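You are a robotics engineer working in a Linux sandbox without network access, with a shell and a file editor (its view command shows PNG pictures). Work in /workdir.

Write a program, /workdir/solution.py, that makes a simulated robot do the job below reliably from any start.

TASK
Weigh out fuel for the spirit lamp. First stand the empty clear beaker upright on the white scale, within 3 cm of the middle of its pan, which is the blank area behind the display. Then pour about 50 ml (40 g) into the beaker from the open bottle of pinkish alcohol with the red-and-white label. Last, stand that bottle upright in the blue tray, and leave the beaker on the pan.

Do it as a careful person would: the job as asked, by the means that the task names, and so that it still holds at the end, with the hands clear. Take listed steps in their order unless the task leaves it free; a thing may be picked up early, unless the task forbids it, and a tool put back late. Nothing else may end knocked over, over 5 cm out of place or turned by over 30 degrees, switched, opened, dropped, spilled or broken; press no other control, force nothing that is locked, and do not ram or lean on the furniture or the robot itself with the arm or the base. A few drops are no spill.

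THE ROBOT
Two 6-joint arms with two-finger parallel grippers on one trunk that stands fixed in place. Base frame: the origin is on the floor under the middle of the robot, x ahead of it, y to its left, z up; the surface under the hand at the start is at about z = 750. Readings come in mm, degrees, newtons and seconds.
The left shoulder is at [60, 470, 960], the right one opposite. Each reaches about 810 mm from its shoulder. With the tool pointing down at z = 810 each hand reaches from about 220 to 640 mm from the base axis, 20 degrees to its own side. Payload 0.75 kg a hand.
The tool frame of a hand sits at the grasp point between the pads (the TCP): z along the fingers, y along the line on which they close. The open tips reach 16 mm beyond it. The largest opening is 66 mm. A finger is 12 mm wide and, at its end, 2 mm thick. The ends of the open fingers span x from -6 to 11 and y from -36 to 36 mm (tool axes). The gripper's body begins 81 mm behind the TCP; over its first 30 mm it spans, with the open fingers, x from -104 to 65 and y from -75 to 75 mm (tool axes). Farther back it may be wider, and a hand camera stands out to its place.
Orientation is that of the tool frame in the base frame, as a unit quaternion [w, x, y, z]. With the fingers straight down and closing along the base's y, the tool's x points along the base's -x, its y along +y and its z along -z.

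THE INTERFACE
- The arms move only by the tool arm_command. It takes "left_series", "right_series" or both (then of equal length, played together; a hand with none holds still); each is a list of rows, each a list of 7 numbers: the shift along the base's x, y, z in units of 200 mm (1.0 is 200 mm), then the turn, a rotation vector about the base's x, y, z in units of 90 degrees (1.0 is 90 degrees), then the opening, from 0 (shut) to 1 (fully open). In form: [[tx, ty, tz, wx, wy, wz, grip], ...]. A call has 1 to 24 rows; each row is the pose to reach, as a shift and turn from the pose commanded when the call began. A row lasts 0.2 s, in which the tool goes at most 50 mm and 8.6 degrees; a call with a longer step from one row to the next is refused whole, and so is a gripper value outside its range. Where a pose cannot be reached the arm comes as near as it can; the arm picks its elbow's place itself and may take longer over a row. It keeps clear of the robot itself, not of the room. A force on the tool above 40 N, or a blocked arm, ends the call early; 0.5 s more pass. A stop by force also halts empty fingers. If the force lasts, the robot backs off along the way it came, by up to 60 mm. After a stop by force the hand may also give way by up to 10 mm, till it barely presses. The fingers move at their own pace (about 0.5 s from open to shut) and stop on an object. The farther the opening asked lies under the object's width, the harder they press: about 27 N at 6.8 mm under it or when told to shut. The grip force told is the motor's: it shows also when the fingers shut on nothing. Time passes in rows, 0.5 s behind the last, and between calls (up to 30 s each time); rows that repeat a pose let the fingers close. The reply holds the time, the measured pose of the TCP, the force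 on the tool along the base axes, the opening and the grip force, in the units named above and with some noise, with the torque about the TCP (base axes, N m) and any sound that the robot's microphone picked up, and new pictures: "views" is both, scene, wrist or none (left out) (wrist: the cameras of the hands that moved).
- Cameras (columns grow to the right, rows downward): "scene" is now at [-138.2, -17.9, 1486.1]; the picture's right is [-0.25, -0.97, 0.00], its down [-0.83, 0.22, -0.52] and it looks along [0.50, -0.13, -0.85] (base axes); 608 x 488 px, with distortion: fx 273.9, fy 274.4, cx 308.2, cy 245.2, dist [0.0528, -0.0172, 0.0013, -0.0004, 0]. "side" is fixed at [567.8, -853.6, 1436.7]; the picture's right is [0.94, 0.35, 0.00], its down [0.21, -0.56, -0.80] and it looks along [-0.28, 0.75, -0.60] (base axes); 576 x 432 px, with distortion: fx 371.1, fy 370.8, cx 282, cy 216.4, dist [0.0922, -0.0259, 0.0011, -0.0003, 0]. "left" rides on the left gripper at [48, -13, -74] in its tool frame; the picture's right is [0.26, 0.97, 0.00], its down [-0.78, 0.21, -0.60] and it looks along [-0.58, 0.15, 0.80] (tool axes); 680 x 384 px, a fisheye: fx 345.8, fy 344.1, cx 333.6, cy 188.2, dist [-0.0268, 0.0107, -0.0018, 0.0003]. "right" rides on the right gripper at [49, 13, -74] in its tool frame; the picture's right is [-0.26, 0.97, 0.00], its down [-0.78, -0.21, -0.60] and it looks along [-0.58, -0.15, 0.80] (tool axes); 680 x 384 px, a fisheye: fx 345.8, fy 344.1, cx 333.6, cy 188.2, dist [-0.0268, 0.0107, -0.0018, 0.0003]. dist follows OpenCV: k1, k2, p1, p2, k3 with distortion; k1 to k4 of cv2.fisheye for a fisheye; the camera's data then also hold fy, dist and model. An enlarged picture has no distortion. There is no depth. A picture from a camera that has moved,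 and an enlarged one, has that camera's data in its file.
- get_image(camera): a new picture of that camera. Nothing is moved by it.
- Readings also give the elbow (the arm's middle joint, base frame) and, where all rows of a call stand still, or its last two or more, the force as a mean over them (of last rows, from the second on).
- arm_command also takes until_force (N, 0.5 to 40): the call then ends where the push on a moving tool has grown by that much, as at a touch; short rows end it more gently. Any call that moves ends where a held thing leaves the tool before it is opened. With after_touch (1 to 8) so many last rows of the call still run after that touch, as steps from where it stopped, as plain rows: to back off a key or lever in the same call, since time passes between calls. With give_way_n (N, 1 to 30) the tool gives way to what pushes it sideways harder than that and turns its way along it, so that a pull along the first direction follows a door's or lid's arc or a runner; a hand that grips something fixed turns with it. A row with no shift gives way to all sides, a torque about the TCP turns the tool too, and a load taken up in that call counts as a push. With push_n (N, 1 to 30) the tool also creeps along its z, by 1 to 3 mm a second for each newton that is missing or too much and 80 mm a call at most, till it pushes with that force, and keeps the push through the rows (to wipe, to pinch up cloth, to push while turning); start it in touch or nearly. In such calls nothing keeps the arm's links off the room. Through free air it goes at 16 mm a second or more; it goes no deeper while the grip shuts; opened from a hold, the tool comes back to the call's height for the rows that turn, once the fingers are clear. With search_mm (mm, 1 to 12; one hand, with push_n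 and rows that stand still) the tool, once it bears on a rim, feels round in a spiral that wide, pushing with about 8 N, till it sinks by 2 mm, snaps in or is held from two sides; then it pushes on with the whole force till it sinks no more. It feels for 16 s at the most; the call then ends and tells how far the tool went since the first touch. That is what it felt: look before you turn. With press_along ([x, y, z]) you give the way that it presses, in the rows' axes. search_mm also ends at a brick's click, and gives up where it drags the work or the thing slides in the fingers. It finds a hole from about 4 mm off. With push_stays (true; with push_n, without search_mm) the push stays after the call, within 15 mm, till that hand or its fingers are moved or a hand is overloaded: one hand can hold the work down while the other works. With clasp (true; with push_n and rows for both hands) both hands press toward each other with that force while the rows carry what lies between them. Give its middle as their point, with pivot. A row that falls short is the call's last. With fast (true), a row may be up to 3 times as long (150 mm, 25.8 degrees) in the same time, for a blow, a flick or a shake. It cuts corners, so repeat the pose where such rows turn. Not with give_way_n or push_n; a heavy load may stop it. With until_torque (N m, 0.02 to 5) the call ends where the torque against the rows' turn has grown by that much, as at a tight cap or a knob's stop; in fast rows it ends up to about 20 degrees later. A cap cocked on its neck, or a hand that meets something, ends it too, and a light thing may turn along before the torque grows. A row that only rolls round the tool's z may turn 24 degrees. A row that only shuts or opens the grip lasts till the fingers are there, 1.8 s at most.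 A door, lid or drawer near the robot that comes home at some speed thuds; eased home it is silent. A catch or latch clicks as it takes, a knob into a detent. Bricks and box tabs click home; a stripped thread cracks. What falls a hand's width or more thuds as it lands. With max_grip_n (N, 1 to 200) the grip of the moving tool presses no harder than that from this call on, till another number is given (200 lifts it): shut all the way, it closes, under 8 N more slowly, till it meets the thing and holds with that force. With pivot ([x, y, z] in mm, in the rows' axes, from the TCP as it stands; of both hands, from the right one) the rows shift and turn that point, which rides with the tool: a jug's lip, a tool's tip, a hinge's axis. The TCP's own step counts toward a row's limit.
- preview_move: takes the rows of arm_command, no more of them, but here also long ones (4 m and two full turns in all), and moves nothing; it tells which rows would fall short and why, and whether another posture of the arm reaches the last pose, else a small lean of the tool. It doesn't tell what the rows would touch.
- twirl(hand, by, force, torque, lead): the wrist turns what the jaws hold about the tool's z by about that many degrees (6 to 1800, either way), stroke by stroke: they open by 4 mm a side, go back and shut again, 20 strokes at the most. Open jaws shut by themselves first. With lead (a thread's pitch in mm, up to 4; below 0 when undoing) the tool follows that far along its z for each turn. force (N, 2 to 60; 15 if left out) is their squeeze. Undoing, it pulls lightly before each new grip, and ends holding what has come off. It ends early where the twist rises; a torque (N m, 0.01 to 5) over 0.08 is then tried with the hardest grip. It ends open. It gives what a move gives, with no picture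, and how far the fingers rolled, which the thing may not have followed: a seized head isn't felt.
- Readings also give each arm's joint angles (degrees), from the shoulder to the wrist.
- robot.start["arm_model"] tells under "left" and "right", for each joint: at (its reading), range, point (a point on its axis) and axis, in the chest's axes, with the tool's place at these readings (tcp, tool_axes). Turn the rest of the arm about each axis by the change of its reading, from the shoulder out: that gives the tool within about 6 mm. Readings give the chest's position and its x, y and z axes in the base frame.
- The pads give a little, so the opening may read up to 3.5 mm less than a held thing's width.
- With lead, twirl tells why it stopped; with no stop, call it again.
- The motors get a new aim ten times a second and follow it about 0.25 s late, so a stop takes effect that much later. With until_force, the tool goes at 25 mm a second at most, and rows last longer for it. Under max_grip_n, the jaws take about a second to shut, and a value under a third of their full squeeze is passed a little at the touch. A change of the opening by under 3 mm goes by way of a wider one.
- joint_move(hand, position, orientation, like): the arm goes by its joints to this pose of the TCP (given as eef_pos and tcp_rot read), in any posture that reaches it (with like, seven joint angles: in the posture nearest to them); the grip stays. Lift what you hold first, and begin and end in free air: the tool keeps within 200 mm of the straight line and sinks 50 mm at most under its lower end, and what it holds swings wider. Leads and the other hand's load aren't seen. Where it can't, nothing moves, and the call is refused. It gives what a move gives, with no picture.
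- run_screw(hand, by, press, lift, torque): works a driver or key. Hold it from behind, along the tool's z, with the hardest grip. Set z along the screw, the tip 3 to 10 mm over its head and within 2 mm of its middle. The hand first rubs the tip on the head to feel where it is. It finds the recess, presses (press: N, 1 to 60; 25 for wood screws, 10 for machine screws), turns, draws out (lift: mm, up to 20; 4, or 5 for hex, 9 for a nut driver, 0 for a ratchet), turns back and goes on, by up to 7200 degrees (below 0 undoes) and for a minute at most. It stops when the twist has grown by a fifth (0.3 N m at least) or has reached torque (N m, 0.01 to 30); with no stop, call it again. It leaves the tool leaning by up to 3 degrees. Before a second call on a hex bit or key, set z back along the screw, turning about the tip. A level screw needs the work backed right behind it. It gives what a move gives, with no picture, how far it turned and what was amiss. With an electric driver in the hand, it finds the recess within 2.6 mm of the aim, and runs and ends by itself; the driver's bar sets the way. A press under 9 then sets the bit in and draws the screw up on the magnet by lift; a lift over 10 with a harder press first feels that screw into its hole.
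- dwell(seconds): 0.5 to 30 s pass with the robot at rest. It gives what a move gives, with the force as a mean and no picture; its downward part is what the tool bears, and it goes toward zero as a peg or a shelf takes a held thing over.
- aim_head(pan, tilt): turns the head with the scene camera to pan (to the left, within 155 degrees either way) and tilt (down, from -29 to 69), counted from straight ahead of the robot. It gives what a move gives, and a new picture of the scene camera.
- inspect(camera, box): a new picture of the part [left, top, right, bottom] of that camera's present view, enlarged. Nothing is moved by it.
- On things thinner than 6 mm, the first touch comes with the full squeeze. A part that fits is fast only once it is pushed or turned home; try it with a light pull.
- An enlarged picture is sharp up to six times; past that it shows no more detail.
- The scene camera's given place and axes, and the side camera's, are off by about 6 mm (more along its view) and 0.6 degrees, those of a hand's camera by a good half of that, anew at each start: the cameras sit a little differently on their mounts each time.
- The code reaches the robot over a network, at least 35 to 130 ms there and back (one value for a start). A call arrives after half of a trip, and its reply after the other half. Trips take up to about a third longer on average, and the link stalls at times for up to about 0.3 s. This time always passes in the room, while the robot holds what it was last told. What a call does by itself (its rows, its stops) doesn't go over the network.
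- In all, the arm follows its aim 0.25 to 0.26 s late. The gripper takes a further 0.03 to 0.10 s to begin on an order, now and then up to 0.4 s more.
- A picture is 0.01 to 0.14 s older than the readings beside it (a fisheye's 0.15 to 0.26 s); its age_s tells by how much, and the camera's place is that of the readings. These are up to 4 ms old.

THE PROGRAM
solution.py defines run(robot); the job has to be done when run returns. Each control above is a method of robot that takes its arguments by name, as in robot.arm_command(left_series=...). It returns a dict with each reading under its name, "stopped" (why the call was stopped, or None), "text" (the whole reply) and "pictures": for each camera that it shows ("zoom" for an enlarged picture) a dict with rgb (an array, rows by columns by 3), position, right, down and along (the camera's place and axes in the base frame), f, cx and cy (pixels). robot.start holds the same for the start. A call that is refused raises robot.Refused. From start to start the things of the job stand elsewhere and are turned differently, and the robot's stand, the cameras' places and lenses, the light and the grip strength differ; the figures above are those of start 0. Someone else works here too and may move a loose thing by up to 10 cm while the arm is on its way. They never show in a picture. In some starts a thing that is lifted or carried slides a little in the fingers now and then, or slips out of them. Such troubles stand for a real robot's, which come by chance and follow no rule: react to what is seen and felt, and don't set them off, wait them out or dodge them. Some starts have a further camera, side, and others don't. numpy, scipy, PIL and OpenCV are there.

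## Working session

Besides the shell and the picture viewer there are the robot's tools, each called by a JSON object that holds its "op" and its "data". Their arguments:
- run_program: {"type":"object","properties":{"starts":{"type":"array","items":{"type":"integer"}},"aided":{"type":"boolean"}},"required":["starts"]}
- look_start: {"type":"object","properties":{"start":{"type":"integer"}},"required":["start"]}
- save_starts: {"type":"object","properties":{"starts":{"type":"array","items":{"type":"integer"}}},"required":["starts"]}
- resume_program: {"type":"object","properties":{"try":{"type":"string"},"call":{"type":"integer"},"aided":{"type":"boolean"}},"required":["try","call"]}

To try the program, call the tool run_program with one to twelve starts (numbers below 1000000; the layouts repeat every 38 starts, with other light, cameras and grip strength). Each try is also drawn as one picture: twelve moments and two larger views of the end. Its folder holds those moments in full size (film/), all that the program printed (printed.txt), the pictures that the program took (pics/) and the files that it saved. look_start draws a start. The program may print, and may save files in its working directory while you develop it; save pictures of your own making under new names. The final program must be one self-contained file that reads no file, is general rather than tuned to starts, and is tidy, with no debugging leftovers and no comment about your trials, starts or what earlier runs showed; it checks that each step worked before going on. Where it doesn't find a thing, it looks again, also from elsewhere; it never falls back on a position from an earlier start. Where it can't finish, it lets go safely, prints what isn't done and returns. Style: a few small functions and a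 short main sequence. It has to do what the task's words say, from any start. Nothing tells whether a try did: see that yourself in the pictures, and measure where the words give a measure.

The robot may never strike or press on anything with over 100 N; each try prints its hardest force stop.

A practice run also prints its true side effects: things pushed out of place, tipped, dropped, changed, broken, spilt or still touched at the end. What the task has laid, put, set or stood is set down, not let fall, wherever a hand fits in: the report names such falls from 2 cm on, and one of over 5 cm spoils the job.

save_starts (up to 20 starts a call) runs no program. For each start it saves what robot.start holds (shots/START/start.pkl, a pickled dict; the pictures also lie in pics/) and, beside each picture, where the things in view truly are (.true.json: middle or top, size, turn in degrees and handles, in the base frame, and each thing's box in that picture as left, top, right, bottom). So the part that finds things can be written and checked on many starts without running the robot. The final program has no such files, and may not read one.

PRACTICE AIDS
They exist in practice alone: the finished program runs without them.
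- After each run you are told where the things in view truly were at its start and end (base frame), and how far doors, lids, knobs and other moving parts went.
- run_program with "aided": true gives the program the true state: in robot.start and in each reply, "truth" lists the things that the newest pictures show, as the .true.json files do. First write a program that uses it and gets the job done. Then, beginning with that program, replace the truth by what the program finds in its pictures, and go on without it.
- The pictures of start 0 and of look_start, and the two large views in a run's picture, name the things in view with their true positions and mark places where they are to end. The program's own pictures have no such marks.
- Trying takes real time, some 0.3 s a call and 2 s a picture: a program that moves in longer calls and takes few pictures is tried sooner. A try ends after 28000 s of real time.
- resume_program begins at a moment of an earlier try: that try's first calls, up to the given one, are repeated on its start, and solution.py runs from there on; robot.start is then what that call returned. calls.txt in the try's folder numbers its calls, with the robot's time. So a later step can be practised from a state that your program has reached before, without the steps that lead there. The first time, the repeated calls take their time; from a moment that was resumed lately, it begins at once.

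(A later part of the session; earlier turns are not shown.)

```bash
cd /workdir/dev; ls; wc -l p_*.py; cat p_job.py
```

```text
build.sh
common.py
disp.pkl
ed.py
exp1.py
exp2.py
exp3.py
exp4.py
exp5.py
exp6.py
exp7.py
exp_base.py
held.py
kin.py
o1
o2
o3
o4
o5
p_arm.py
p_geom.py
p_glyph.py
p_job.py
p_read.py
p_rec.py
p_see.py
p_things.py
sm.py
t1.py
t10.py
t2.py
t3.py
t4.py
t5.py
t6.py
t7.py
t8.py
t9.py
t_disp.py
t_v.py
tr.sh
vis.py
  152 p_arm.py
   68 p_geom.py
   15 p_glyph.py
  397 p_job.py
   25 p_read.py
   78 p_rec.py
   70 p_see.py
   38 p_things.py
  843 total


class Bench:
    """Where the things stand and what the scale shows, as seen by the cameras that overlook the table."""

    def __init__(self, robot):
        self.robot, self.cameras = robot, dict(robot.start["pictures"])
        self.last, self.shift, self.tare = {}, np.zeros(3), None
        self.undone = list(STEPS)

    def survey(self):
        """Faces the table; the scale's known size tells the scene camera's true distance."""
        self.turn_head(*HEAD_AIMS[0])
        self.shift = self.locate(SCALE).slide

    def turn_head(self, pan, tilt):
        self.cameras.update(self.robot.aim_head(pan=pan, tilt=tilt)["pictures"])

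    def zoom(self, point, half, camera="scene"):
        """An enlarged picture of what lies within `half` mm of a point."""
        whole = self.cameras[camera]
        frame = np.array(whole["rgb"].shape[1::-1])
        size = np.minimum(half * whole["f"] / np.linalg.norm(point - whole["position"]) * np.array([1.25, 1]), frame / 2)
        middle = np.clip(project(whole, point), size, frame - size)
        box = np.r_[middle - size, middle + size].round().astype(int).tolist()
        picture = self.robot.inspect(camera=camera, box=box)["pictures"]["zoom"]
        return dict(picture, position=picture["position"] + self.shift * (camera == "scene"))

    def spot(self, thing, near, within, camera="scene"):
        """The thing standing upright within so many mm of `near`, else None."""
        picture = self.zoom(near + UP * thing.middle, thing.size + within, camera)
        found = fit(picture, thing, near, [within, within, 22, 0, 0, thing.yaw])
        if found.score < thing.least:
            return None
        scale = self.last.get(SCALE.name)
        on_pan = scale and np.all(np.abs((found.pos - scale.pos) @ scale.rot)[:2] < [90, 80])
        ray = found.pos - picture["position"]
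        found.slide = ray * ((PAN_TOP if on_pan else thing.rests) - found.pos[2]) / ray[2]
        found.pos = found.pos + found.slide
        return found

    def search(self, thing, near, camera="scene"):
        """Looks round `near`, if there is such a place, then all over the table; a second, closer look confirms a find."""
        for place, within in [(near, 120)] * (near is not None) + [(np.array([x, y, thing.rests]), 170) for x, y in SEARCH_AREAS]:
            found = self.spot(thing, place, within, camera)
            found = found and self.spot(thing, found.pos, 25, camera)
            if found:
                return found

    def locate(self, thing, near=None):
        """The thing's present place; looks from other viewpoints too before it gives up."""
        if near is None and thing.name in self.last:
            last = self.last[thing.name]
            found, near = self.spot(thing, last.pos, 40), last.pos
            if found and np.linalg.norm(found.pos - near) < 6 and angle(found.rot[:, 0], last.rot[:, 0]) < 2:
                return last
        found = self.search(thing, near)
        for aim in HEAD_AIMS[::-1]:
            if not found:
                self.turn_head(*aim)
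                found = self.search(thing, near)
        for camera in ("side", "left"):
            if not found and camera in self.cameras:
                self.cameras.update(self.robot.get_image(camera=camera)["pictures"])
                found = self.search(thing, near, camera)
        if not found:
            raise Trouble(f"the {thing.name} is not to be seen standing upright")
        self.last[thing.name] = found
        return found

    def unmoved(self, thing):
        before = self.last[thing.name].pos
        return np.linalg.norm(self.locate(thing).pos - before) < 10

    def glance(self):
        """Grams on the display, or None."""
        scale = self.last[SCALE.name]
        return read_display(self.zoom(scale.pos + [-45, 0, 45], 100), scale.pos, scale.rot)

    def weigh(self):
        for _ in range(2):
            grams = self.glance()
            if grams is not None:
                return grams
        raise Trouble("the display can't be read")


def close_in(arm, thing, near, grasp, stages):
    """Nears a grasp in stages of (leeway, mm short of it, step), looking before each; gives the thing's pose."""
    seen = SimpleNamespace(pos=near, rot=np.eye(3))
    for within, short, step in stages:
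        seen = arm.look(thing, seen.pos, seen.rot, within, 6)
        if not seen:
            raise Trouble(f"the {thing.name} is not where the {arm.side} hand expects it")
        point, rot, way_in = grasp
        lean = leaning(UP, seen.rot[:, 2])
        arm.move(seen.pos + lean @ (point - short * way_in), lean @ rot, step, within=2.5)
    return seen


def take_hold(arm, thing, seen, force):
    """Shuts the fingers on the thing, lifts it and checks how it hangs."""
    arm.set_grip(0, max_grip_n=force)
    arm.held = SimpleNamespace(thing=thing, pos=(seen.pos - arm.pos) @ arm.rot, rot=arm.rot.T @ seen.rot, taken=(seen.pos, arm.aim[1]))
    check_hold(arm)
    arm.move(arm.aim[0] + UP * 45, step=10, within=5)
    check_hold(arm)
    check_slide(arm)


def holding(arm):
    return arm.held and arm.held.thing.gap[0] < arm.gap < arm.held.thing.gap[1]


def check_hold(arm):
    """Makes sure the thing is in the fingers and, where the camera can tell, measures anew how it sits."""
    held = arm.held
    if not holding(arm):
        raise Trouble(f"the {held.thing.name} is not in the fingers")
    for within, tilt in held.thing.play:
        seen = arm.look(held.thing, arm.pos + arm.rot @ held.pos, arm.rot @ held.rot, within, tilt)
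        if seen:
            held.pos, held.rot = (seen.pos - arm.pos) @ arm.rot, arm.rot.T @ seen.rot
            return


def check_slide(arm):
    if -arm.held.pos @ arm.held.rot[:, 2] > arm.held.thing.top_grip:
        raise Trouble(f"the {arm.held.thing.name} has slid down in the fingers")


def standing_pose(arm, foot, rot):
    """The tool pose, turned about as `rot`, that has the held thing's foot at `foot`, as upright as the reach allows."""
    lean = turn_between(np.eye(3), leaning(rot @ arm.held.rot[:, 2], UP))
    rots = [turn(share * lean) @ rot for share in (1, 0.7, 0.4, 0)]
    poses = [(foot - r @ arm.held.pos, r) for r in rots]
    return next((pose for pose in poses if arm.reaches(*pose)), poses[-1])


def carry(arm, foot, rot):
    """Takes the held thing to a place in the air, rising first if that is higher."""
    pos, rot = standing_pose(arm, foot, rot)
    if pos[2] > arm.aim[0][2] + 20:
        arm.move(flat(arm.aim[0]) + UP * pos[2], step=15)
    arm.move(pos, rot, within=5)


def lower(arm, landed=lambda: False):
    """Lowers the held thing until it has landed or the hand stays behind its aim."""
    arm.move(arm.aim[0] - UP * 7, step=4)
    lags = []
    for _ in range(25):
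        lags.append(arm.pos[2] - arm.aim[0][2])
        if landed() or lags[-1] - min(lags) > 7:
            return
        arm.follow([(arm.aim[0] - UP * 3, arm.aim[1])], learn=False)
    raise Trouble(f"the {arm.held.thing.name} finds nothing to stand on")


def let_go(arm):
    """Opens the fingers, backs off and parks."""
    arm.held = None
    if arm.grip < 1:
        arm.set_grip(1.0)
    if arm.pos[2] < 960:
        arm.move(arm.aim[0] - 70 * arm.aim[1][:, 2] + UP * 20, step=10)
        arm.move(flat(arm.aim[0]) + UP * 1020)
    arm.park(arm.posture)


def withdraw(arm):
    """Puts back what the hand still holds and gets it out of the way."""
    if holding(arm):
        foot, rot = arm.held.taken
        if np.linalg.norm(flat(arm.pos + arm.rot @ arm.held.pos - foot)) > 25:
            carry(arm, foot + UP * 70, rot)
            check_hold(arm)
            carry(arm, foot + UP * 30, rot)
        lower(arm)
    let_go(arm)


def carry_over(bench, arm, support, offset, rot):
    """Brings the held thing to a place given on the support's axes, going after the support if it has been moved."""
    for _ in range(3):
        place = bench.last[support.name].pos + bench.last[support.name].rot @ offset
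        carry(arm, place + arm.bias, rot)
        if bench.unmoved(support):
            return place
    raise Trouble(f"the {support.name} doesn't stay in place")


def pitch_toward(arm, *places):
    """The steepest pitch at which the tool reaches these places."""
    return np.interp(max(map(arm.distance, places)), [600, 700, 760], [75, 51, 30])


def beaker_route(bench, left, right):
    """The hand for the beaker and its goal on the scale's axes: the pan or, if neither hand reaches both, a place between."""
    scale, foot = bench.last[SCALE.name], bench.last[BEAKER.name].pos
    between = np.array([-100, 145, TABLE - PAN_TOP])
    arm = max(left, right, key=lambda arm: pitch_toward(arm, foot, scale.pos))
    if pitch_toward(arm, foot, scale.pos) > 62 or np.linalg.norm(scale.pos + scale.rot @ between - foot) < 40:
        return arm, np.zeros(3)
    return left, between


def pick_beaker(bench, arm, offset):
    """Pinches the beaker's wall from above, just under the rim; the beaker is too wide for the fingers to span."""
    scale, foot = bench.last[SCALE.name], bench.last[BEAKER.name].pos
    rot = tool_rot(arm.bearing(foot) - 20 * arm.sign, pitch_toward(arm, foot, scale.pos + scale.rot @ offset))
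    lookout = foot + UP * 95 - rot @ [-20, 10 * arm.sign, 70]
    arm.park(OVERHEAD)
    arm.grip = 0.75
    arm.move(flat(lookout) + UP * 1000, rot)
    arm.move(lookout, within=5)
    side = -arm.sign * rot[:, 1]
    rot = turn(np.cross(UP, side) * 4) @ rot
    seen = close_in(arm, BEAKER, foot, (UP * 84 + side * 34, rot, rot[:, 2]), [(35, 48, 15), (12, 8, 8), (10, 0, 5)])
    arm.bias = seen.pos - foot
    take_hold(arm, BEAKER, seen, 20)


def place_beaker(bench, arm, offset):
    """Stands the beaker on the pan, lowering it until the display answers, or on the table beside the scale."""
    scale, (taken, rot) = bench.last[SCALE.name], arm.held.taken
    rot = turn(UP * (arm.bearing(scale.pos + scale.rot @ offset) - arm.bearing(taken))) @ rot
    goal = carry_over(bench, arm, SCALE, offset + UP * 42, rot) - UP * 42
    check_hold(arm)
    carry(arm, goal + arm.bias + UP * 25, rot)
    empty = None if offset.any() else bench.glance()
    lower(arm, lambda: empty is not None and (bench.glance() or 0) > empty + 3)
    let_go(arm)
    bench.locate(BEAKER, near=goal)


def beaker_on_pan(bench):
    pan = bench.locate(SCALE).pos
    return np.linalg.norm(bench.locate(BEAKER).pos - pan) < 22


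def bottle_approach(arm, grip):
    """Poses over and behind the bottle, from a side that keeps the arm clear of the robot's body with some margin."""
    ways = []
    for bearing in arm.bearing(grip) + np.arange(5, 90, 10):
        rot, lookout = tool_rot(bearing, 25), grip - 90 * heading(bearing) + UP * 15
        way = [(flat(lookout) + UP * 1000, tool_rot(bearing, 15)), (lookout, rot)]
        if len(ways) < 2 and arm.can_follow(way + [(grip - UP * 10, rot)]):
            ways.append(way)
    if not ways:
        raise Trouble("the bottle is out of reach")
    return ways[-1]


def pick_bottle(bench, arm):
    """Grips the bottle from the side, round its label; it barely fits, so the hand looks again as it closes in."""
    arm.park(SIDEWAYS)
    foot = bench.locate(BOTTLE).pos
    above, (lookout, rot) = bottle_approach(arm, foot + UP * 75)
    arm.move(*above)
    if not bench.unmoved(BOTTLE):
        raise Trouble("the bottle has moved")
    arm.move(lookout, rot, within=5)
    seen = close_in(arm, BOTTLE, foot, (UP * 75, rot, unit(flat(rot[:, 2]))), [(45, 55, 15), (12, 30, 8), (10, 0, 6)])
    arm.bias = seen.pos - foot
    take_hold(arm, BOTTLE, seen, 200)


def watch_bottle(bench, arm):
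    """Sees where the held bottle truly is and corrects the arm's bias; gives the bottle's true axis."""
    check_hold(arm)
    foot, rot = arm.pos + arm.rot @ arm.held.pos, arm.rot @ arm.held.rot
    for within in (35, 70):
        picture = bench.zoom(foot - arm.bias + 85 * rot[:, 2], 90 + within)
        seen = fit(picture, BOTTLE, foot - arm.bias, [within, within, 30, 7, 7, 7], rot)
        if seen.score > BOTTLE.least:
            arm.bias = foot - seen.pos + 100 * (rot[:, 2] - seen.rot[:, 2])
            return seen.rot[:, 2]
    raise Trouble("the bottle in the hand is hidden")


def pouring_pose(arm, rim, bearing, roll):
    """The tool pose at a roll on the way to the one at which the mouth hangs over the middle of the rim."""
    pouring = tool_rot(bearing, 25, -95)
    axis = pouring @ arm.held.rot[:, 2]
    mouth = rim + arm.bias - 10 * unit(flat(axis)) + UP * 55
    pos = mouth - pouring @ arm.held.pos - 158 * axis
    return pos + UP * np.interp(roll, [0, 60], [50, 0]), tool_rot(bearing, 25, -roll)


def trickle(bench, arm, goal):
    """Rolls the bottle on in small steps, slowing the flow as the display nears `goal`, then tips it back."""
    pos, rot = arm.sent
    roll, flow, grams = 0.0, 0, bench.weigh()
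    before = grams
    try:
        for _ in range(90):
            if goal - grams <= 0.5 * flow or roll > 45:
                break
            wanted = np.clip((goal - grams) / 5, 1, 4)
            roll += np.clip((2.5 * wanted - 1.5 * flow) / 5.5, 0, 0.9) if grams > before else 1.2
            arm.send([(pos, rot @ turn(-UP * roll))])
            flow = bench.weigh() - grams
            grams += flow
    finally:
        arm.send([(pos, rot @ turn(-UP * r)) for r in np.r_[np.arange(roll - 8, 0, -8), 0]])


def pour(bench, arm):
    rim = bench.last[BEAKER.name].pos + UP * 95
    bearing = arm.bearing(rim) + 12
    pos, rot = pouring_pose(arm, rim, bearing, 0)
    beside = pos - 125 * heading(bearing)
    arm.move(flat(beside) + UP * arm.aim[0][2], rot)
    arm.move(beside, within=5)
    watch_bottle(bench, arm)
    check_slide(arm)
    if not beaker_on_pan(bench):
        raise Trouble("the beaker is off the middle of the pan")
    rim = bench.last[BEAKER.name].pos + UP * 95
    arm.move(*pouring_pose(arm, rim, bearing, 0))
    try:
        arm.follow([pouring_pose(arm, rim, bearing, roll) for roll in range(5, 66, 5)])
        for _ in range(3):
            tilt = angle(watch_bottle(bench, arm), UP)
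            pose = pouring_pose(arm, rim, bearing, 65)
            if np.linalg.norm(pose[0] - arm.pos) < 6:
                break
            arm.move(*pose, step=8, within=3)
        arm.send([(arm.sent[0], arm.sent[1] @ turn(-UP * (70 - tilt) * share)) for share in (0.25, 0.5, 0.75, 1)])
        for _ in range(3):
            if bench.weigh() < bench.tare + GRAMS - 2:
                trickle(bench, arm, bench.tare + GRAMS)
                arm.robot.dwell(seconds=1)
    finally:
        arm.follow([pouring_pose(arm, rim, bearing, roll) for roll in range(70, -1, -5)])
        arm.move(arm.aim[0] - 125 * heading(bearing))


def place_bottle(bench, arm):
    """Comes in high enough to leave the tray in view, then sets the bottle upright in its middle."""
    rot = tool_rot(arm.bearing(bench.last[TRAY.name].pos) + 35, 25)
    goal = carry_over(bench, arm, TRAY, UP * 135, rot) - UP * 135
    for height in (55, 36):
        rot = leaning(watch_bottle(bench, arm), UP) @ arm.rot
        middle = goal + arm.bias + UP * (height + 100)
        arm.move(middle - rot @ (arm.held.pos + 100 * arm.held.rot[:, 2]), rot, step=12, within=3)
    lower(arm)
    let_go(arm)
    bench.locate(BOTTLE, near=goal)


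def bottle_in_tray(bench):
    tray = bench.locate(TRAY)
    return np.all(np.abs((bench.locate(BOTTLE).pos - tray.pos) @ tray.rot)[:2] < [54, 29])


def take_stock(bench):
    """Notes which steps are still to be done, by what the cameras and the display show."""
    if not bench.last:
        bench.survey()
    if not beaker_on_pan(bench):
        bench.undone = STEPS[:]
        return
    grams = bench.weigh()
    if bench.tare is None:
        bench.tare = grams
    bench.undone = STEPS[1:] if grams < bench.tare + GRAMS - 3 else STEPS[2:]
    if bottle_in_tray(bench) and bench.undone == STEPS[2:]:
        bench.undone = []


def next_step(bench, left, right):
    if STEPS[0] in bench.undone:
        arm, offset = beaker_route(bench, left, right)
        pick_beaker(bench, arm, offset)
        place_beaker(bench, arm, offset)
    else:
        pick_bottle(bench, right)
        if STEPS[1] in bench.undone:
            pour(bench, right)
        place_bottle(bench, right)


def run(robot):
    bench, left, right = Bench(robot), Arm(robot, "left"), Arm(robot, "right")
    for attempt in range(ATTEMPTS + 2):
        try:
            withdraw(left)
            withdraw(right)
            take_stock(bench)
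            if not bench.undone or attempt >= ATTEMPTS:
                break
            next_step(bench, left, right)
        except (Trouble, robot.Refused) as trouble:
            print(trouble)
    print("Not done: " + "; ".join(bench.undone) if bench.undone else f"Done: {bench.weigh() - bench.tare} g poured.")
```

```bash
cd /workdir/dev; cat p_arm.py; cat p_rec.py; cat build.sh; cat ed.py; cat tr.sh
```

```text
class Trouble(Exception):
    """A step did not go as it should."""


def line(start, end, step, degrees, ease=False):
    """Poses from `start` (left out) to `end`, on average no farther apart than the given steps."""
    shift, twist = end[0] - start[0], turn_between(start[1], end[1])
    count = int(max(np.linalg.norm(shift) / step, np.linalg.norm(twist) / degrees)) + 1
    parts = np.arange(1, count + 1) / count
    if ease:
        parts = parts * parts * (3 - 2 * parts)
    return [(start[0] + s * shift, turn(s * twist) @ start[1]) for s in parts]


class Arm:
    """One arm, moved along straight lines with its joints' sag and friction made up for."""

    def __init__(self, robot, side):
        self.robot, self.side, self.sign = robot, side, 1 if side == "left" else -1
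        model = robot.start["arm_model"][side]
        chest = np.array(robot.start["chest position"])
        self.used = np.linalg.norm(model["axis"], axis=1) > 0
        self.axes = unit(np.array(model["axis"])[self.used])
        self.points = np.array(model["point"])[self.used] + chest
        self.home = np.array(model["at"])[self.used]
        self.home_pose = np.array(model["tcp"]) + chest, Rotation.from_matrix(np.transpose(model["tool_axes"])).as_matrix()
        self.shoulder = self.points[1]
        # How far each joint's command must lead it while its angle falls (row 0) and rises (row 1).
        self.lead = np.array([[-0.2, -0.7, -0.9, -0.15, -0.4, -0.2], [0.2, -0.1, 0.1, 0.15, 0.2, 0.2]])
        self.way = np.zeros(6)
        self.grip = 1.0
        self.bias = np.zeros(3)  # the hand's place as read, less its place as the scene camera sees it
        self.held = None
        self.posture, self.parked = OVERHEAD, False
        self.note(robot.start)
        self.aim = self.sent = self.pos, self.rot
        # The fingers' place in the hand's own picture tells how its camera sits on the mount.
        fingers = fit(robot.start["pictures"][side], FINGERS, self.pos, [13, 13, 13, 0, 0, 0], self.rot)
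        self.mount = (fingers.pos - self.pos) @ self.rot * (fingers.score > FINGERS.least)

    def forward(self, joints):
        """Tool position, orientation and Jacobian (mm and degrees) at these joint angles."""
        rot, shift, frames = np.eye(3), np.zeros(3), []
        for axis, point, step in zip(self.axes, self.points, turn(self.axes * (joints - self.home)[:, None])):
            frames.append((rot @ axis, rot @ point + shift))
            shift, rot = shift + rot @ (point - step @ point), rot @ step
        pos = rot @ self.home_pose[0] + shift
        axes, points = np.transpose(frames, (1, 0, 2))
        return pos, rot @ self.home_pose[1], np.c_[np.radians(np.cross(axes, pos - points)), axes].T

    def inverse(self, pos, rot, joints):
        """Joint angles for a pose, in the posture nearest to `joints`."""
        for _ in range(30):
            p, r, jac = self.forward(joints)
            miss = np.r_[pos - p, turn_between(r, rot)]
            if np.abs(miss).max() < 0.01:
                break
            step = np.linalg.solve(jac.T @ jac + 1e-3 * np.eye(6), jac.T @ miss)
            joints = joints + step * min(1, 15 / np.abs(step).max())
        return joints

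    def distance(self, place):
        return np.linalg.norm(flat(place - self.shoulder))

    def bearing(self, place):
        return azimuth(place - self.shoulder)

    def reaches(self, pos, rot):
        """Whether the tool gets there with the elbow still somewhat bent."""
        joints = self.inverse(pos, rot, self.joints)
        return joints[2] > 25 and np.linalg.norm(self.forward(joints)[0] - pos) < 1

    def note(self, reply):
        w, x, y, z = reply[self.side + "_tcp_rot"]
        self.pos = np.array(reply[self.side + "_eef_pos"], float)
        self.rot = Rotation.from_quat([x, y, z, w]).as_matrix()
        self.gap = reply[self.side + "_finger_gap"]
        self.joints = self.inverse(self.pos, self.rot, np.array(reply[self.side + "_joint angles"])[self.used])

    def shares(self):
        return np.array([1 - self.way, 1 + self.way]) / 2

    def command_for(self, joints, pos):
        """The pose to command so that the joints come to rest at these angles; the shoulder sags with reach."""
        lead = self.lead.copy()
        lead[0, 1] -= 0.0026 * self.distance(pos)
        return self.forward(joints + (lead * self.shares()).sum(0))[:2]

    def rows(self, poses):
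        rows = [np.r_[(p - self.sent[0]) / 200, turn_between(self.sent[1], r) / 90, self.grip].tolist() for p, r in poses]
        return {self.side + "_series": rows}

    def can_follow(self, poses):
        return "fall short" not in self.robot.preview_move(**self.rows(poses))["text"]

    def send(self, poses, **options):
        """Plays commanded poses as they are."""
        self.parked = False
        for first in range(0, len(poses), 20):
            part = poses[first:first + 20]
            reply = self.robot.arm_command(**self.rows(part), **options)
            self.note(reply)
            self.sent = part[-1]
            if reply["stopped"] or "out of reach" in reply["text"] or np.linalg.norm(self.sent[0] - self.pos) > 60:
                self.aim, self.sent = (self.pos, self.rot), self.command_for(self.joints, self.pos)
                raise Trouble(f"the {self.side} arm stopped: {reply['stopped'] or 'out of reach'}")

    def follow(self, poses, learn=True):
        """Takes the tool through poses, one a row, and learns the leads from where it ends."""
        joints, commands = self.joints, [self.sent]
        for pos, rot in poses:
            last, joints = joints, self.inverse(pos, rot, joints)
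            self.way = np.clip(self.way + (joints - last) / 0.08, -1, 1)
            commands += line(commands[-1], self.command_for(joints, pos), 48, 8.2)
        self.aim = poses[-1]
        self.send(commands[1:])
        if learn:
            self.lead += 0.8 * self.shares() * np.clip(joints - self.joints, -1, 1)

    def move(self, pos, rot=None, step=30, within=np.inf):
        """An eased straight move of about `step` mm a row, corrected until the readings are `within` mm of it."""
        self.follow(line(self.aim, (pos, self.aim[1] if rot is None else rot), step, 5, ease=True))
        for _ in range(4):
            if np.linalg.norm((pos - self.pos) * [1, 1, 0.6]) < within:
                break
            self.follow([self.aim])

    def park(self, posture):
        if self.parked and posture == self.posture:
            return
        pos, rot, _ = self.forward(np.array(posture, float))
        like = np.zeros(len(self.used))
        like[self.used] = posture
        self.note(self.robot.joint_move(hand=self.side, position=pos.tolist(), like=like.tolist(),
                                        orientation=np.roll(Rotation.from_matrix(rot).as_quat(), 1).tolist()))
        self.aim = self.sent = pos, rot
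        self.posture, self.parked = posture, True

    def set_grip(self, opening, **options):
        self.grip = opening
        self.send([self.sent] * 2, **options)

    def look(self, thing, pos, rot, within, tilt):
        """The thing's pose by the hand's camera, in the frame of the arm's readings, or None."""
        for _ in range(2):
            picture = self.robot.get_image(camera=self.side)["pictures"][self.side]
            picture = dict(picture, position=picture["position"] - self.rot @ self.mount)
            found = fit(picture, thing, pos, np.repeat([within, tilt], 3), rot)
            if found.score > 0.85 * thing.least:
                return found


# ---- development recorder
import pickle, time, sys, io
TRUE = dict(beaker=("water beaker", "centre", 47.5), bottle=("alcohol bottle", "centre", 79), scale=("kitchen scale pan", "top", 0), tray=("finished tray", "top", 0))
def _stack():
    who, stack = sys._getframe(2), []
    while who and who.f_code.co_name != "run":
        stack.append(who.f_code.co_name); who = who.f_back
    return [s for s in stack[::-1] if s not in ("next_step", "follow", "send", "zoom", "search", "<lambda>", "<listcomp>", "deliver", "take_stock", "beaker_on_pan", "bottle_in_tray")]
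class Recorder:
    def __init__(self, robot):
        self.r, self.log, self.tag = robot, [], ""
        self.start, self.Refused, self.last = robot.start, robot.Refused, robot.start
        self.out = open("trace.txt", "w")
        self.known = {t["name"]: t for t in robot.start.get("truth", [])}
    def __getattr__(self, name):
        def call(**kw):
            stack = _stack()
            r = getattr(self.r, name)(**kw)
            self.last = r
            for t in r.get("truth", []):
                old = self.known.get(t["name"])
                key = "centre" if "centre" in t else "top"
                inhand = any(a.held and a.held.thing.name in t["name"] for a in ARMS.values())
                if old and t["name"] in ("water beaker", "alcohol bottle", "kitchen scale pan", "finished tray") and not inhand:
                    if np.linalg.norm(np.subtract(old[key], t[key])) > 2.9:
                        dbg("#%d MOVED" % (len(self.log) + 1), "/".join(stack), t["name"], old[key], t[key], "tilt", t.get("tilt"))
                self.known[t["name"]] = t
            keep = dict(r)
            keep["pictures"] = {k: dict(p) for k, p in r["pictures"].items()}
            self.log.append(dict(n=len(self.log) + 1, call=name, args=kw, reply=keep, tag="/".join(stack), stack=stack))
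            extra = [l for l in r["text"].split("\n") if ("hand" in l or not l.startswith(("left", "right", "chest", "head", "clock"))) and "cx and cy" not in l and l != "taken" and name != "preview_move"]
            side = "left" if "left_series" in kw or kw.get("hand") == "left" else "right"
            tr = {t["name"]: t for t in r.get("truth", [])}.get("water beaker" if ARMS[side].posture == OVERHEAD else "alcohol bottle")
            if name in ("arm_command", "joint_move"):
                arm = ARMS[side]
                info = "%s %s off %s gap %s Fz %s" % (side[0], r[side + "_eef_pos"], np.array(r[side + "_eef_pos"]) - arm.aim[0], r[side + "_finger_gap"], r[side + "_ft_force"][2])
                if tr: info += " TRUE %s tilt %s foot %s" % (tr["centre"], tr["tilt"], tr["foot_top_z"][0])
            else:
                info = r["text"][:60] if name == "preview_move" else ""
            if name not in ("inspect", "get_image") or extra:
                print("#%d %s [%s] %s %s" % (len(self.log), r.get("clock", ""), "/".join(stack), info, extra or ""), file=self.out, flush=True)
            return r
        return call
def dbg(*a):
    REC.out.write("     " + " ".join(map(str, a)) + "\n"); REC.out.flush()
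np.set_printoptions(precision=1, suppress=True, linewidth=200)
_fit, _read, _init, ARMS = fit, read_display, Arm.__init__, {}
def _arm_init(self, robot, side):
    _init(self, robot, side); ARMS[side] = self
Arm.__init__ = _arm_init
def fit(picture, thing, place, spread, frame=np.eye(3)):
    f = _fit(picture, thing, place, spread, frame)
    if thing is FINGERS:
        dbg("fingers %.2f" % f.score, (f.pos - place) @ frame); return f
    name, key, h = TRUE[thing.name]
    t = REC.known.get(name)
    REC.log[-1]["fit"] = dict(thing=thing.name, place=place, spread=spread, frame=frame, pos=f.pos, rot=f.rot, score=f.score, position=picture["position"])
    dbg("#%d fit" % len(REC.log), "/".join(_stack()), thing.name, "%.2f" % f.score, f.pos, "tilt %.1f" % angle(f.rot[:, 2], UP), "err", t and f.pos + h * f.rot[:, 2] - t[key])
    return f
def read_display(*a):
    v = _read(*a); REC.log[-1]["grams"] = v; dbg("#%d grams" % len(REC.log), v); return v
_print = print
def print(*a, **k):
    _print(*a, **k)
    if not k: dbg("#%d PRINT" % len(REC.log), *a)
_run, ATTEMPTS = run, 6
def run(robot):
    global REC
    REC = Recorder(robot)
    try:
        _run(REC)
    finally:
        for l in REC.log:
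            for p in l["reply"]["pictures"].values():
                p["rgb"] = cv2.imencode(".png", p["rgb"])[1]
        pickle.dump(REC.log, open("log.pkl", "wb"))
cd /workdir/dev
cat p_geom.py p_things.py p_glyph.py p_see.py p_read.py p_arm.py p_job.py $1 > ../solution.py
python3 -m py_compile ../solution.py; rm -rf ../__pycache__
def sub(s,a,b):
    assert s.count(a)==1,(s.count(a),a); return s.replace(a,b)
def block(s,a,b,new):
    i=s.index(a); j=s.index(b,i) if b else len(s); return s[:i]+new+s[j:]
# sh tr.sh RUN FROM TO
awk -v a=$2 -v b=$3 '{n=$1; sub("#","",n); if(n+0>=a && n+0<=b) print}' /workdir/runs/$1/trace.txt | sed -e 's/pick_beaker/pk/;s/place_beaker/pl/;s/pick_bottle/pk/;s/place_bottle/pl/;s/take_hold/th/;s/check_hold/ch/;s/watch_bottle/w/;s/\.0,/,/g;s/\.0\]/]/g;s/^ *//;s/  */ /g' | cut -c1-150
```

```bash
cd /workdir/dev; cat p_geom.py p_things.py; cut -c1-200 p_glyph.py; cat p_see.py p_read.py; cat vis.py; cat sm.py
```

```text
from types import SimpleNamespace

import cv2
import numpy as np
from scipy.spatial.transform import Rotation

UP = np.array([0.0, 0.0, 1.0])


def turn(degrees):
    """Rotation matrix of a rotation vector in degrees."""
    return Rotation.from_rotvec(np.array(degrees, float), degrees=True).as_matrix()


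def turn_between(a, b):
    """Rotation vector in degrees that takes orientation a to b."""
    return Rotation.from_matrix(b @ a.T).as_rotvec(degrees=True)


def unit(v):
    return v / np.linalg.norm(v, axis=-1, keepdims=True)


def heading(degrees):
    return np.array([np.cos(np.radians(degrees)), np.sin(np.radians(degrees)), 0.0])


def azimuth(v):
    return float(np.degrees(np.arctan2(v[1], v[0])))


def angle(a, b):
    return float(np.degrees(np.arccos(np.clip(unit(a) @ unit(b), -1, 1))))


def flat(v):
    return np.array([v[0], v[1], 0.0])


def leaning(a, b):
    """The shortest turn that takes direction a to b."""
    return turn(np.cross(a, b) / max(np.linalg.norm(np.cross(a, b)), 1e-9) * angle(a, b))


def tool_rot(bearing, pitch, roll=0.0):
    """Fingers toward `bearing`, `pitch` below level, rolled about their own axis."""
    return turn(UP * bearing) @ turn([0, 90 + pitch, 0]) @ turn(UP * roll)


def project(cam, points):
    """Pixels of base-frame points in a plain, fisheye or enlarged picture."""
    d = np.asarray(points, float) - cam["position"]
    x, y, z = d @ cam["right"], d @ cam["down"], d @ cam["along"]
    k = cam.get("dist")
    if k is None:
        u, v = x / z, y / z
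    elif cam["model"] == "fisheye":
        r = np.maximum(np.hypot(x, y), 1e-9)
        a = np.arctan2(r, z)
        s = a * np.polyval([k[3], k[2], k[1], k[0], 1], a * a) / r
        u, v = x * s, y * s
    else:
        x, y = x / z, y / z
        r2 = x * x + y * y
        s = np.polyval([k[4], k[1], k[0], 1], r2)
        u = x * s + 2 * k[2] * x * y + k[3] * (r2 + 2 * x * x)
        v = y * s + k[2] * (r2 + 2 * y * y) + 2 * k[3] * x * y
    return np.stack([cam["f"] * u + cam["cx"], cam.get("fy", cam["f"]) * v + cam["cy"]], -1)

TABLE, PAN_TOP, TRAY_FLOOR = 750.0, 768.0, 754.0
GRAMS = 40
STEPS = ["stand the beaker on the scale", "pour the alcohol", "stand the bottle in the tray"]
ATTEMPTS = 10
# Parked postures, out of the cameras' way: joint angles from shoulder to wrist, with the fingers down or level.
OVERHEAD, SIDEWAYS = [0, -20, 100, 0, 95, 0], [-5, -12, 158, 0, -56, 0]
HEAD_AIMS = [(-6, 50), (10, 62)]
SEARCH_AREAS = [(x, y) for x in (370, 560) for y in (-60, -360, 240)]

# What a curve of an outline should lie on in a picture.
EDGE, BLUE_LINE, RED_LINE, BLUE, WHITE = np.eye(5)

# Round things: curves as (kind, (height, radius) from, to, weight), about the middle of the foot.
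BEAKER = SimpleNamespace(name="beaker", rests=TABLE, middle=75, size=70, yaw=0, least=0.42, gap=(0.5, 14), play=[(8, 14)], top_grip=99, round=[
    ("ring", (95, 35.9), (95, 35.9), 2 * EDGE), ("ring", (2, 28.6), (2, 28.6), EDGE), ("sides", (4, 30.1), (92, 35.6), EDGE)])
BOTTLE = SimpleNamespace(name="bottle", rests=TABLE, middle=80, size=85, yaw=0, least=0.3, gap=(40, 62), play=[(10, 8), (35, 12)], top_grip=93, round=[
    ("ring", (157, 10.8), (157, 10.8), EDGE / 3), ("ring", (141, 12.5), (141, 12.5), BLUE_LINE),
    ("ring", (140, 14), (140, 14), EDGE / 2), ("sides", (113, 23.8), (128, 16), EDGE / 3),
    ("sides", (101, 27.9), (107, 26.7), EDGE / 3), ("ring", (91.5, 28.7), (91.5, 28.7), EDGE / 2),
    ("ring", (85.7, 28.7), (85.7, 28.7), EDGE / 2), ("front", (85.7, 28.7), (85.7, 28.7), 2 * RED_LINE),
    ("sides", (31, 28.7), (91, 28.7), EDGE), ("front", (30.3, 28.7), (30.3, 28.7), EDGE), ("front", (1, 27.5), (1, 27.5), EDGE / 2)])


def rectangle(x, z, a, b, corner, weight):
    """The straight stretches of a level rectangle with round corners, its half sizes being a and b."""
    return [((x + s * a, corner - b, z), (x + s * a, b - corner, z), weight) for s in (-1, 1)] + [
        ((x + corner - a, s * b, z), (x + a - corner, s * b, z), weight) for s in (-1, 1)]


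# Other things: straight lines as (from, to, weight), about the middle of the pan or floor, or about the TCP.
SCALE = SimpleNamespace(name="scale", rests=PAN_TOP, middle=0, size=115, yaw=25, least=0.55, round=None, lines=(
    rectangle(-19, 0, 110.8, 84.9, 18, 2 * EDGE) + rectangle(-103, 0, 12, 30, 1, EDGE) + rectangle(-5, 0, 75, 70, 10, WHITE)))
TRAY = SimpleNamespace(name="tray", rests=TRAY_FLOOR, middle=15, size=95, yaw=90, least=0.55, round=None, lines=(
    rectangle(0, 26, 79.4, 54.3, 10, 2 * EDGE) + rectangle(0, 26, 72, 47, 10, BLUE)))
FINGERS = SimpleNamespace(name="fingers", middle=0, least=0.6, round=None, lines=[
    (np.multiply(start, [1, s, 1]), np.multiply(end, [1, s, 1]), weight) for s in (-1, 1) for start, end, weight in (
        ((8.4, 33.1, 16), (-1.5, 32.9, 16), EDGE / 2), ((-1.5, 32.9, 16), (-14.9, 36.2, -25), EDGE), ((8.4, 33.1, 16), (13.5, 45.1, -10), EDGE))])

# The display's characters: 6 by 9 cells, one hex digit of ink each.
GLYPHS = {
    "0": "19ee917f77f6cd01dbdb00cdeb00bddb00cdbd01db6f78f609ee90",
    "1": "18fe10bdee1061ce1000ce1000ce1000ce1000ce1045df53dfeffd",
    "2": "2aeeb39f76eb6700cd0003ea003dd205ec303eb100cf8666ceeeed",
    "3": "2beeb2be67fa5501dc0048e601dfa20024eb8600bece77ec2beeb3",
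    "4": "002de4009ef405e8f41d76f48c16f4e627f5feeefe3338f60006e4",
    "5": "9eeee8ae5442cd1100ceceb2bd89fb1100be5400bede67fa3ceea1",
    "6": "08eeb16f86e7bc0021db7b81efaaf9ec00cdcc00bd6f76fa08eeb1",
    "7": "deeeed6777dc0005f5001db0007f3001db0005f70009f3000ae200",
    "8": "2beeb2af55facd10dc6f77f62deed2cd11ddfb00bfce44ed2bfec3",
    "9": "2beea1af67f8dc00cddc00ce9f89fe19c9be1200cc9e68f61bee80",
    "g": "2ceb9caf43eedc00aedb009ecd10ce6fcbde0473ae6c43db2beeb2",
}


def blur(image, sigma):
    return cv2.GaussianBlur(image, (0, 0), sigma)


def clues(picture):
    """Per pixel: the direction of lines and edges (two layers), then the four colour clues."""
    rgb = blur(picture["rgb"].astype("f4"), 0.8)
    dy, dx = np.gradient(np.sqrt(rgb + 4), axis=(0, 1))
    xx, yy, xy = (blur((a * b).sum(-1), 1.0) for a, b in ((dx, dx), (dy, dy), (dx, dy)))
    level = 2 * blur(xx + yy, 3.0) + 3 * np.percentile(xx + yy, 35) + 1e-4
    r, g, b = np.moveaxis(rgb / (rgb.mean(-1, keepdims=True) + 15), -1, 0)
    blue, red = b - (r + g) / 2, r - g
    colours = [(blue - blur(blue, 7)) / 0.2, (red - blur(red, 7)) / 0.2, (blue - 0.15) / 0.2, (rgb.min(-1) - 110) / 50]
    return np.dstack([(xx - yy) / level, 2 * xy / level] + [np.clip(c, -0.3, 1) for c in colours])


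def round_outline(parts, distance, height):
    """Curves and weights of a round thing, for a camera at that distance along its x and that height."""
    s = np.linspace(0, 1, 17)
    for kind, (h0, r0), (h1, r1), weight in parts:
        limb = np.arccos(np.clip((r0 + (r1 - r0) * (height - h0) / max(h1 - h0, 1)) / distance, -0.9, 0.9))
        spans = {"ring": [(-1.57, 1.57), (1.57, 4.71)], "front": [(-0.9 * limb, 0.9 * limb)], "sides": [(limb, limb), (-limb, -limb)]}
        for a0, a1 in spans[kind]:
            a, r = a0 + s * (a1 - a0), r0 + s * (r1 - r0)
            yield np.c_[r * np.cos(a), r * np.sin(a), h0 + s * (h1 - h0)], weight


def match(picture, layers, thing, poses, frame):
    """How well a thing's outline fits the picture at each pose: the place of its `middle` and a turn away from `frame`."""
    rots = turn(poses[:, 3:]) @ frame
    origins = poses[:, :3] - thing.middle * rots[:, :, 2]
    if thing.round:
        eye = np.einsum("nji,nj->ni", rots, picture["position"] - origins)
        rots = rots @ turn(UP * np.degrees(np.arctan2(eye[:, 1:2], eye[:, :1])))
        outline = round_outline(thing.round, np.hypot(eye[:, 0], eye[:, 1]).mean(), eye[:, 2].mean())
    else:
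        outline = [(np.linspace(start, end, 17), weight) for start, end, weight in thing.lines]
    curves, weights = map(np.array, zip(*outline))
    points = curves.reshape(-1, 3) @ rots.transpose(0, 2, 1) + origins[:, None]
    pixels = project(picture, points).astype("f4").reshape(len(poses), len(curves), -1, 2)
    middles = ((pixels[:, :, 1:] + pixels[:, :, :-1]) / 2).reshape(len(poses), -1, 2)
    seen = cv2.remap(layers, middles, None, cv2.INTER_LINEAR).reshape(len(poses), len(curves), -1, 6)
    tx, ty = np.moveaxis(np.diff(pixels, axis=2), -1, 0)
    seen[..., 1] = (seen[..., 0] * (ty * ty - tx * tx) - seen[..., 1] * 2 * tx * ty) / (tx * tx + ty * ty + 1e-6)
    return (seen[..., 1:].mean(2) * weights).sum((1, 2)) / weights.sum()


def fit(picture, thing, place, spread, frame=np.eye(3)):
    """The thing's best pose and its score, within `spread` (mm, degrees) of a guess; a random search that narrows."""
    rng = np.random.default_rng(0)
    sharp = clues(picture)
    soft = blur(sharp, 3.0)
    pixel = np.linalg.norm(place - picture["position"]) / picture["f"]
    spread, guess = np.array(spread, float), np.r_[place + thing.middle * frame[:, 2], 0, 0, 0]
    poses = guess + rng.uniform(-1, 1, (16000, 6)) * spread
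    scores = np.concatenate([match(picture, soft, thing, part, frame) for part in np.split(poses, 32)])
    results = []
    for _ in range(4):
        best, cover = poses[np.argmax(scores)], np.diag(np.minimum(spread, [5 * pixel] * 3 + [4] * 3) ** 2)
        scores[np.linalg.norm(poses[:, :3] - best[:3], axis=1) < 10 * pixel] = -1
        for layers in [soft] * 6 + [sharp] * 10:
            cloud = rng.multivariate_normal(best, cover, 200)
            score = match(picture, layers, thing, cloud, frame) - 0.01 * (np.maximum(np.abs(cloud - guess) - spread, 0) ** 2).sum(1)
            top = cloud[np.argsort(score)[-20:]]
            best, cover = top.mean(0), 0.3 * cover + (top - best).T @ (top - best) / len(top)
        rot, score = turn(best[3:]) @ frame, match(picture, sharp, thing, best[None], frame)[0]
        results.append(SimpleNamespace(pos=best[:3] - thing.middle * rot[:, 2], rot=rot, score=score))
    return max(results, key=lambda result: result.score)


def display_marks(picture, pan, rot):
    """The characters on the scale's display, from left to right, as small normalised patches."""
    y, x = np.meshgrid(np.arange(29, -29, -1 / 3), np.arange(-87, -119, -1 / 3))
    grid = project(picture, pan + np.dstack([x, y, 0 * x]) @ rot.T).astype("f4")
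    grey = cv2.remap(picture["rgb"][..., 1], grid, None, cv2.INTER_LINEAR).astype("f4") + 1
    ink = 1 - grey / cv2.morphologyEx(grey, cv2.MORPH_CLOSE, np.ones((15, 15)))
    _, _, boxes, _ = cv2.connectedComponentsWithStats((ink > 0.6 * np.percentile(ink, 98)).astype("u1"), connectivity=4)
    marks = []
    for left, top, width, height, _ in sorted(boxes[1:].tolist()):
        if 33 < height < 57:
            patch = cv2.getRectSubPix(ink, (int(0.7 * height), height), (left + (width - 1) / 2, top + (height - 1) / 2))
            patch = cv2.resize(patch, (6, 9), interpolation=cv2.INTER_AREA).ravel()
            marks.append(unit(patch - patch.mean()))
    return marks


def read_display(picture, pan, rot):
    """Grams shown, or None if the display isn't legible."""
    glyphs = np.array([[int(c, 16) for c in glyph] for glyph in GLYPHS.values()], float)
    glyphs = unit(glyphs - glyphs.mean(1, keepdims=True))
    likeness = [glyphs @ mark for mark in display_marks(picture, pan, rot)]
    text = "".join(list(GLYPHS)[np.argmax(like)] if like.max() > 0.8 else "?" for like in likeness)
    return int(text[:-1]) if text.endswith("g") and text[:-1].isdigit() else None
from common import *
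import time,os
for f in ('p_geom.py','p_things.py','p_glyph.py','p_see.py','p_read.py'): exec(open('/workdir/dev/'+f).read())
np.set_printoptions(precision=1,suppress=True,linewidth=200)
def curves_of(pic,shape,pos,rot):
    if shape.round:
        eye=rot.T@(pic['position']-pos); rot=rot@turn(UP*azimuth(eye)); o=round_outline(shape.round,np.hypot(*eye[:2]),eye[2])
    else: o=[(np.linspace(a,b,17),w) for a,b,w in shape.lines]
    return project(pic,np.array([c for c,w in o])@rot.T+pos)
def draw(pic,shape,pos,rot,text='',crop=None,k=1):
    im=cv2.resize(pic['rgb'],None,fx=k,fy=k,interpolation=cv2.INTER_CUBIC); uv=(curves_of(pic,shape,pos,rot)+.5)*k-.5
    for p in uv.reshape(-1,2): cv2.circle(im,(int(p[0]*16),int(p[1]*16)),12,(255,255,0),-1,cv2.LINE_AA,4)
    if crop:
        c=(uv.reshape(-1,2).min(0)+uv.reshape(-1,2).max(0))/2; im=cv2.getRectSubPix(im,crop,(float(c[0]),float(c[1])))
    cv2.putText(im,text,(2,14),0,.5,(0,255,255),1); return im
S8=[1,4,5,6,7,9,10,11,12,15]
_c={}
def log(r):
    if r not in _c: _c[r]=load(r)
    return _c[r]
def entries(r,tag): return [l for l in log(r) if 'pic' in l and l['tag']==tag]
def known(r,l):
    k={}
    for e in log(r):
        k.update(e['truth'])
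        if e is l: break
    return k
def place(k,what):
    return {'beaker':lambda:np.array(k['water beaker']['centre'])-UP*47.5,'bottle':lambda:np.array(k['alcohol bottle']['centre'])-UP*79,
     'scale':lambda:np.array(k['kitchen scale pan']['top']),'tray':lambda:np.array(k['finished tray']['top'])}[what]()
SH=dict(beaker=BEAKER,bottle=BOTTLE,scale=SCALE,tray=TRAY)
"""python3 sm.py RUN : compact summary of each start of a run"""
import sys,glob,re
for d in sorted(glob.glob('/workdir/runs/%s_start*'%sys.argv[1]),key=lambda d:int(re.findall(r'start(\d+)',d)[0])):
    try: T=open(d+'/trace.txt').read().split('\n')
    except Exception: print(d,'no trace'); continue
    sc={}
    for l in T:
        m=re.match(r'\s+#(\d+) fit (\S+) (\w+) (-?[\d.]+) ',l)
        if m:
            tag=m[2]; k=m[3][:3]+('-held' if 'check_hold' in tag else '-look' if 'look' in tag else '-watch' if 'watch' in tag else '-unm' if 'unmoved' in tag else '')
            sc.setdefault(k,[]).append(m[4].replace('0.','.'))
    last=[l for l in T if l.startswith('#')][-1].split()[:2]
    print('==',d.split('/')[-1],*last,'|',' '.join('%s %s'%(k,' '.join(v) if k.endswith(('look','watch')) else min(v,key=float)) for k,v in sc.items() if '-' in k))
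    def small(l):
        v=re.findall(r'\[([-\d., ]+)\]',l)
        if 'MOVED' not in l or len(v)<2: return False
        a,b=[[float(x) for x in w.split(',')] for w in v[:2]]
        return sum((x-y)**2 for x,y in zip(a,b))<64 and int(float(l.split()[-1].replace('None','0')))<7
    shown=0
    for l in T:
        if small(l) or shown>9: continue
        shown+= 'MOVED' in l or 'PRINT' in l
        if 'MOVED' in l or 'PRINT' in l or (l.startswith('#') and l.rstrip().endswith("']") ): print('   ',l.strip().replace('.0,',',').replace('.0]',']')[:150])
```

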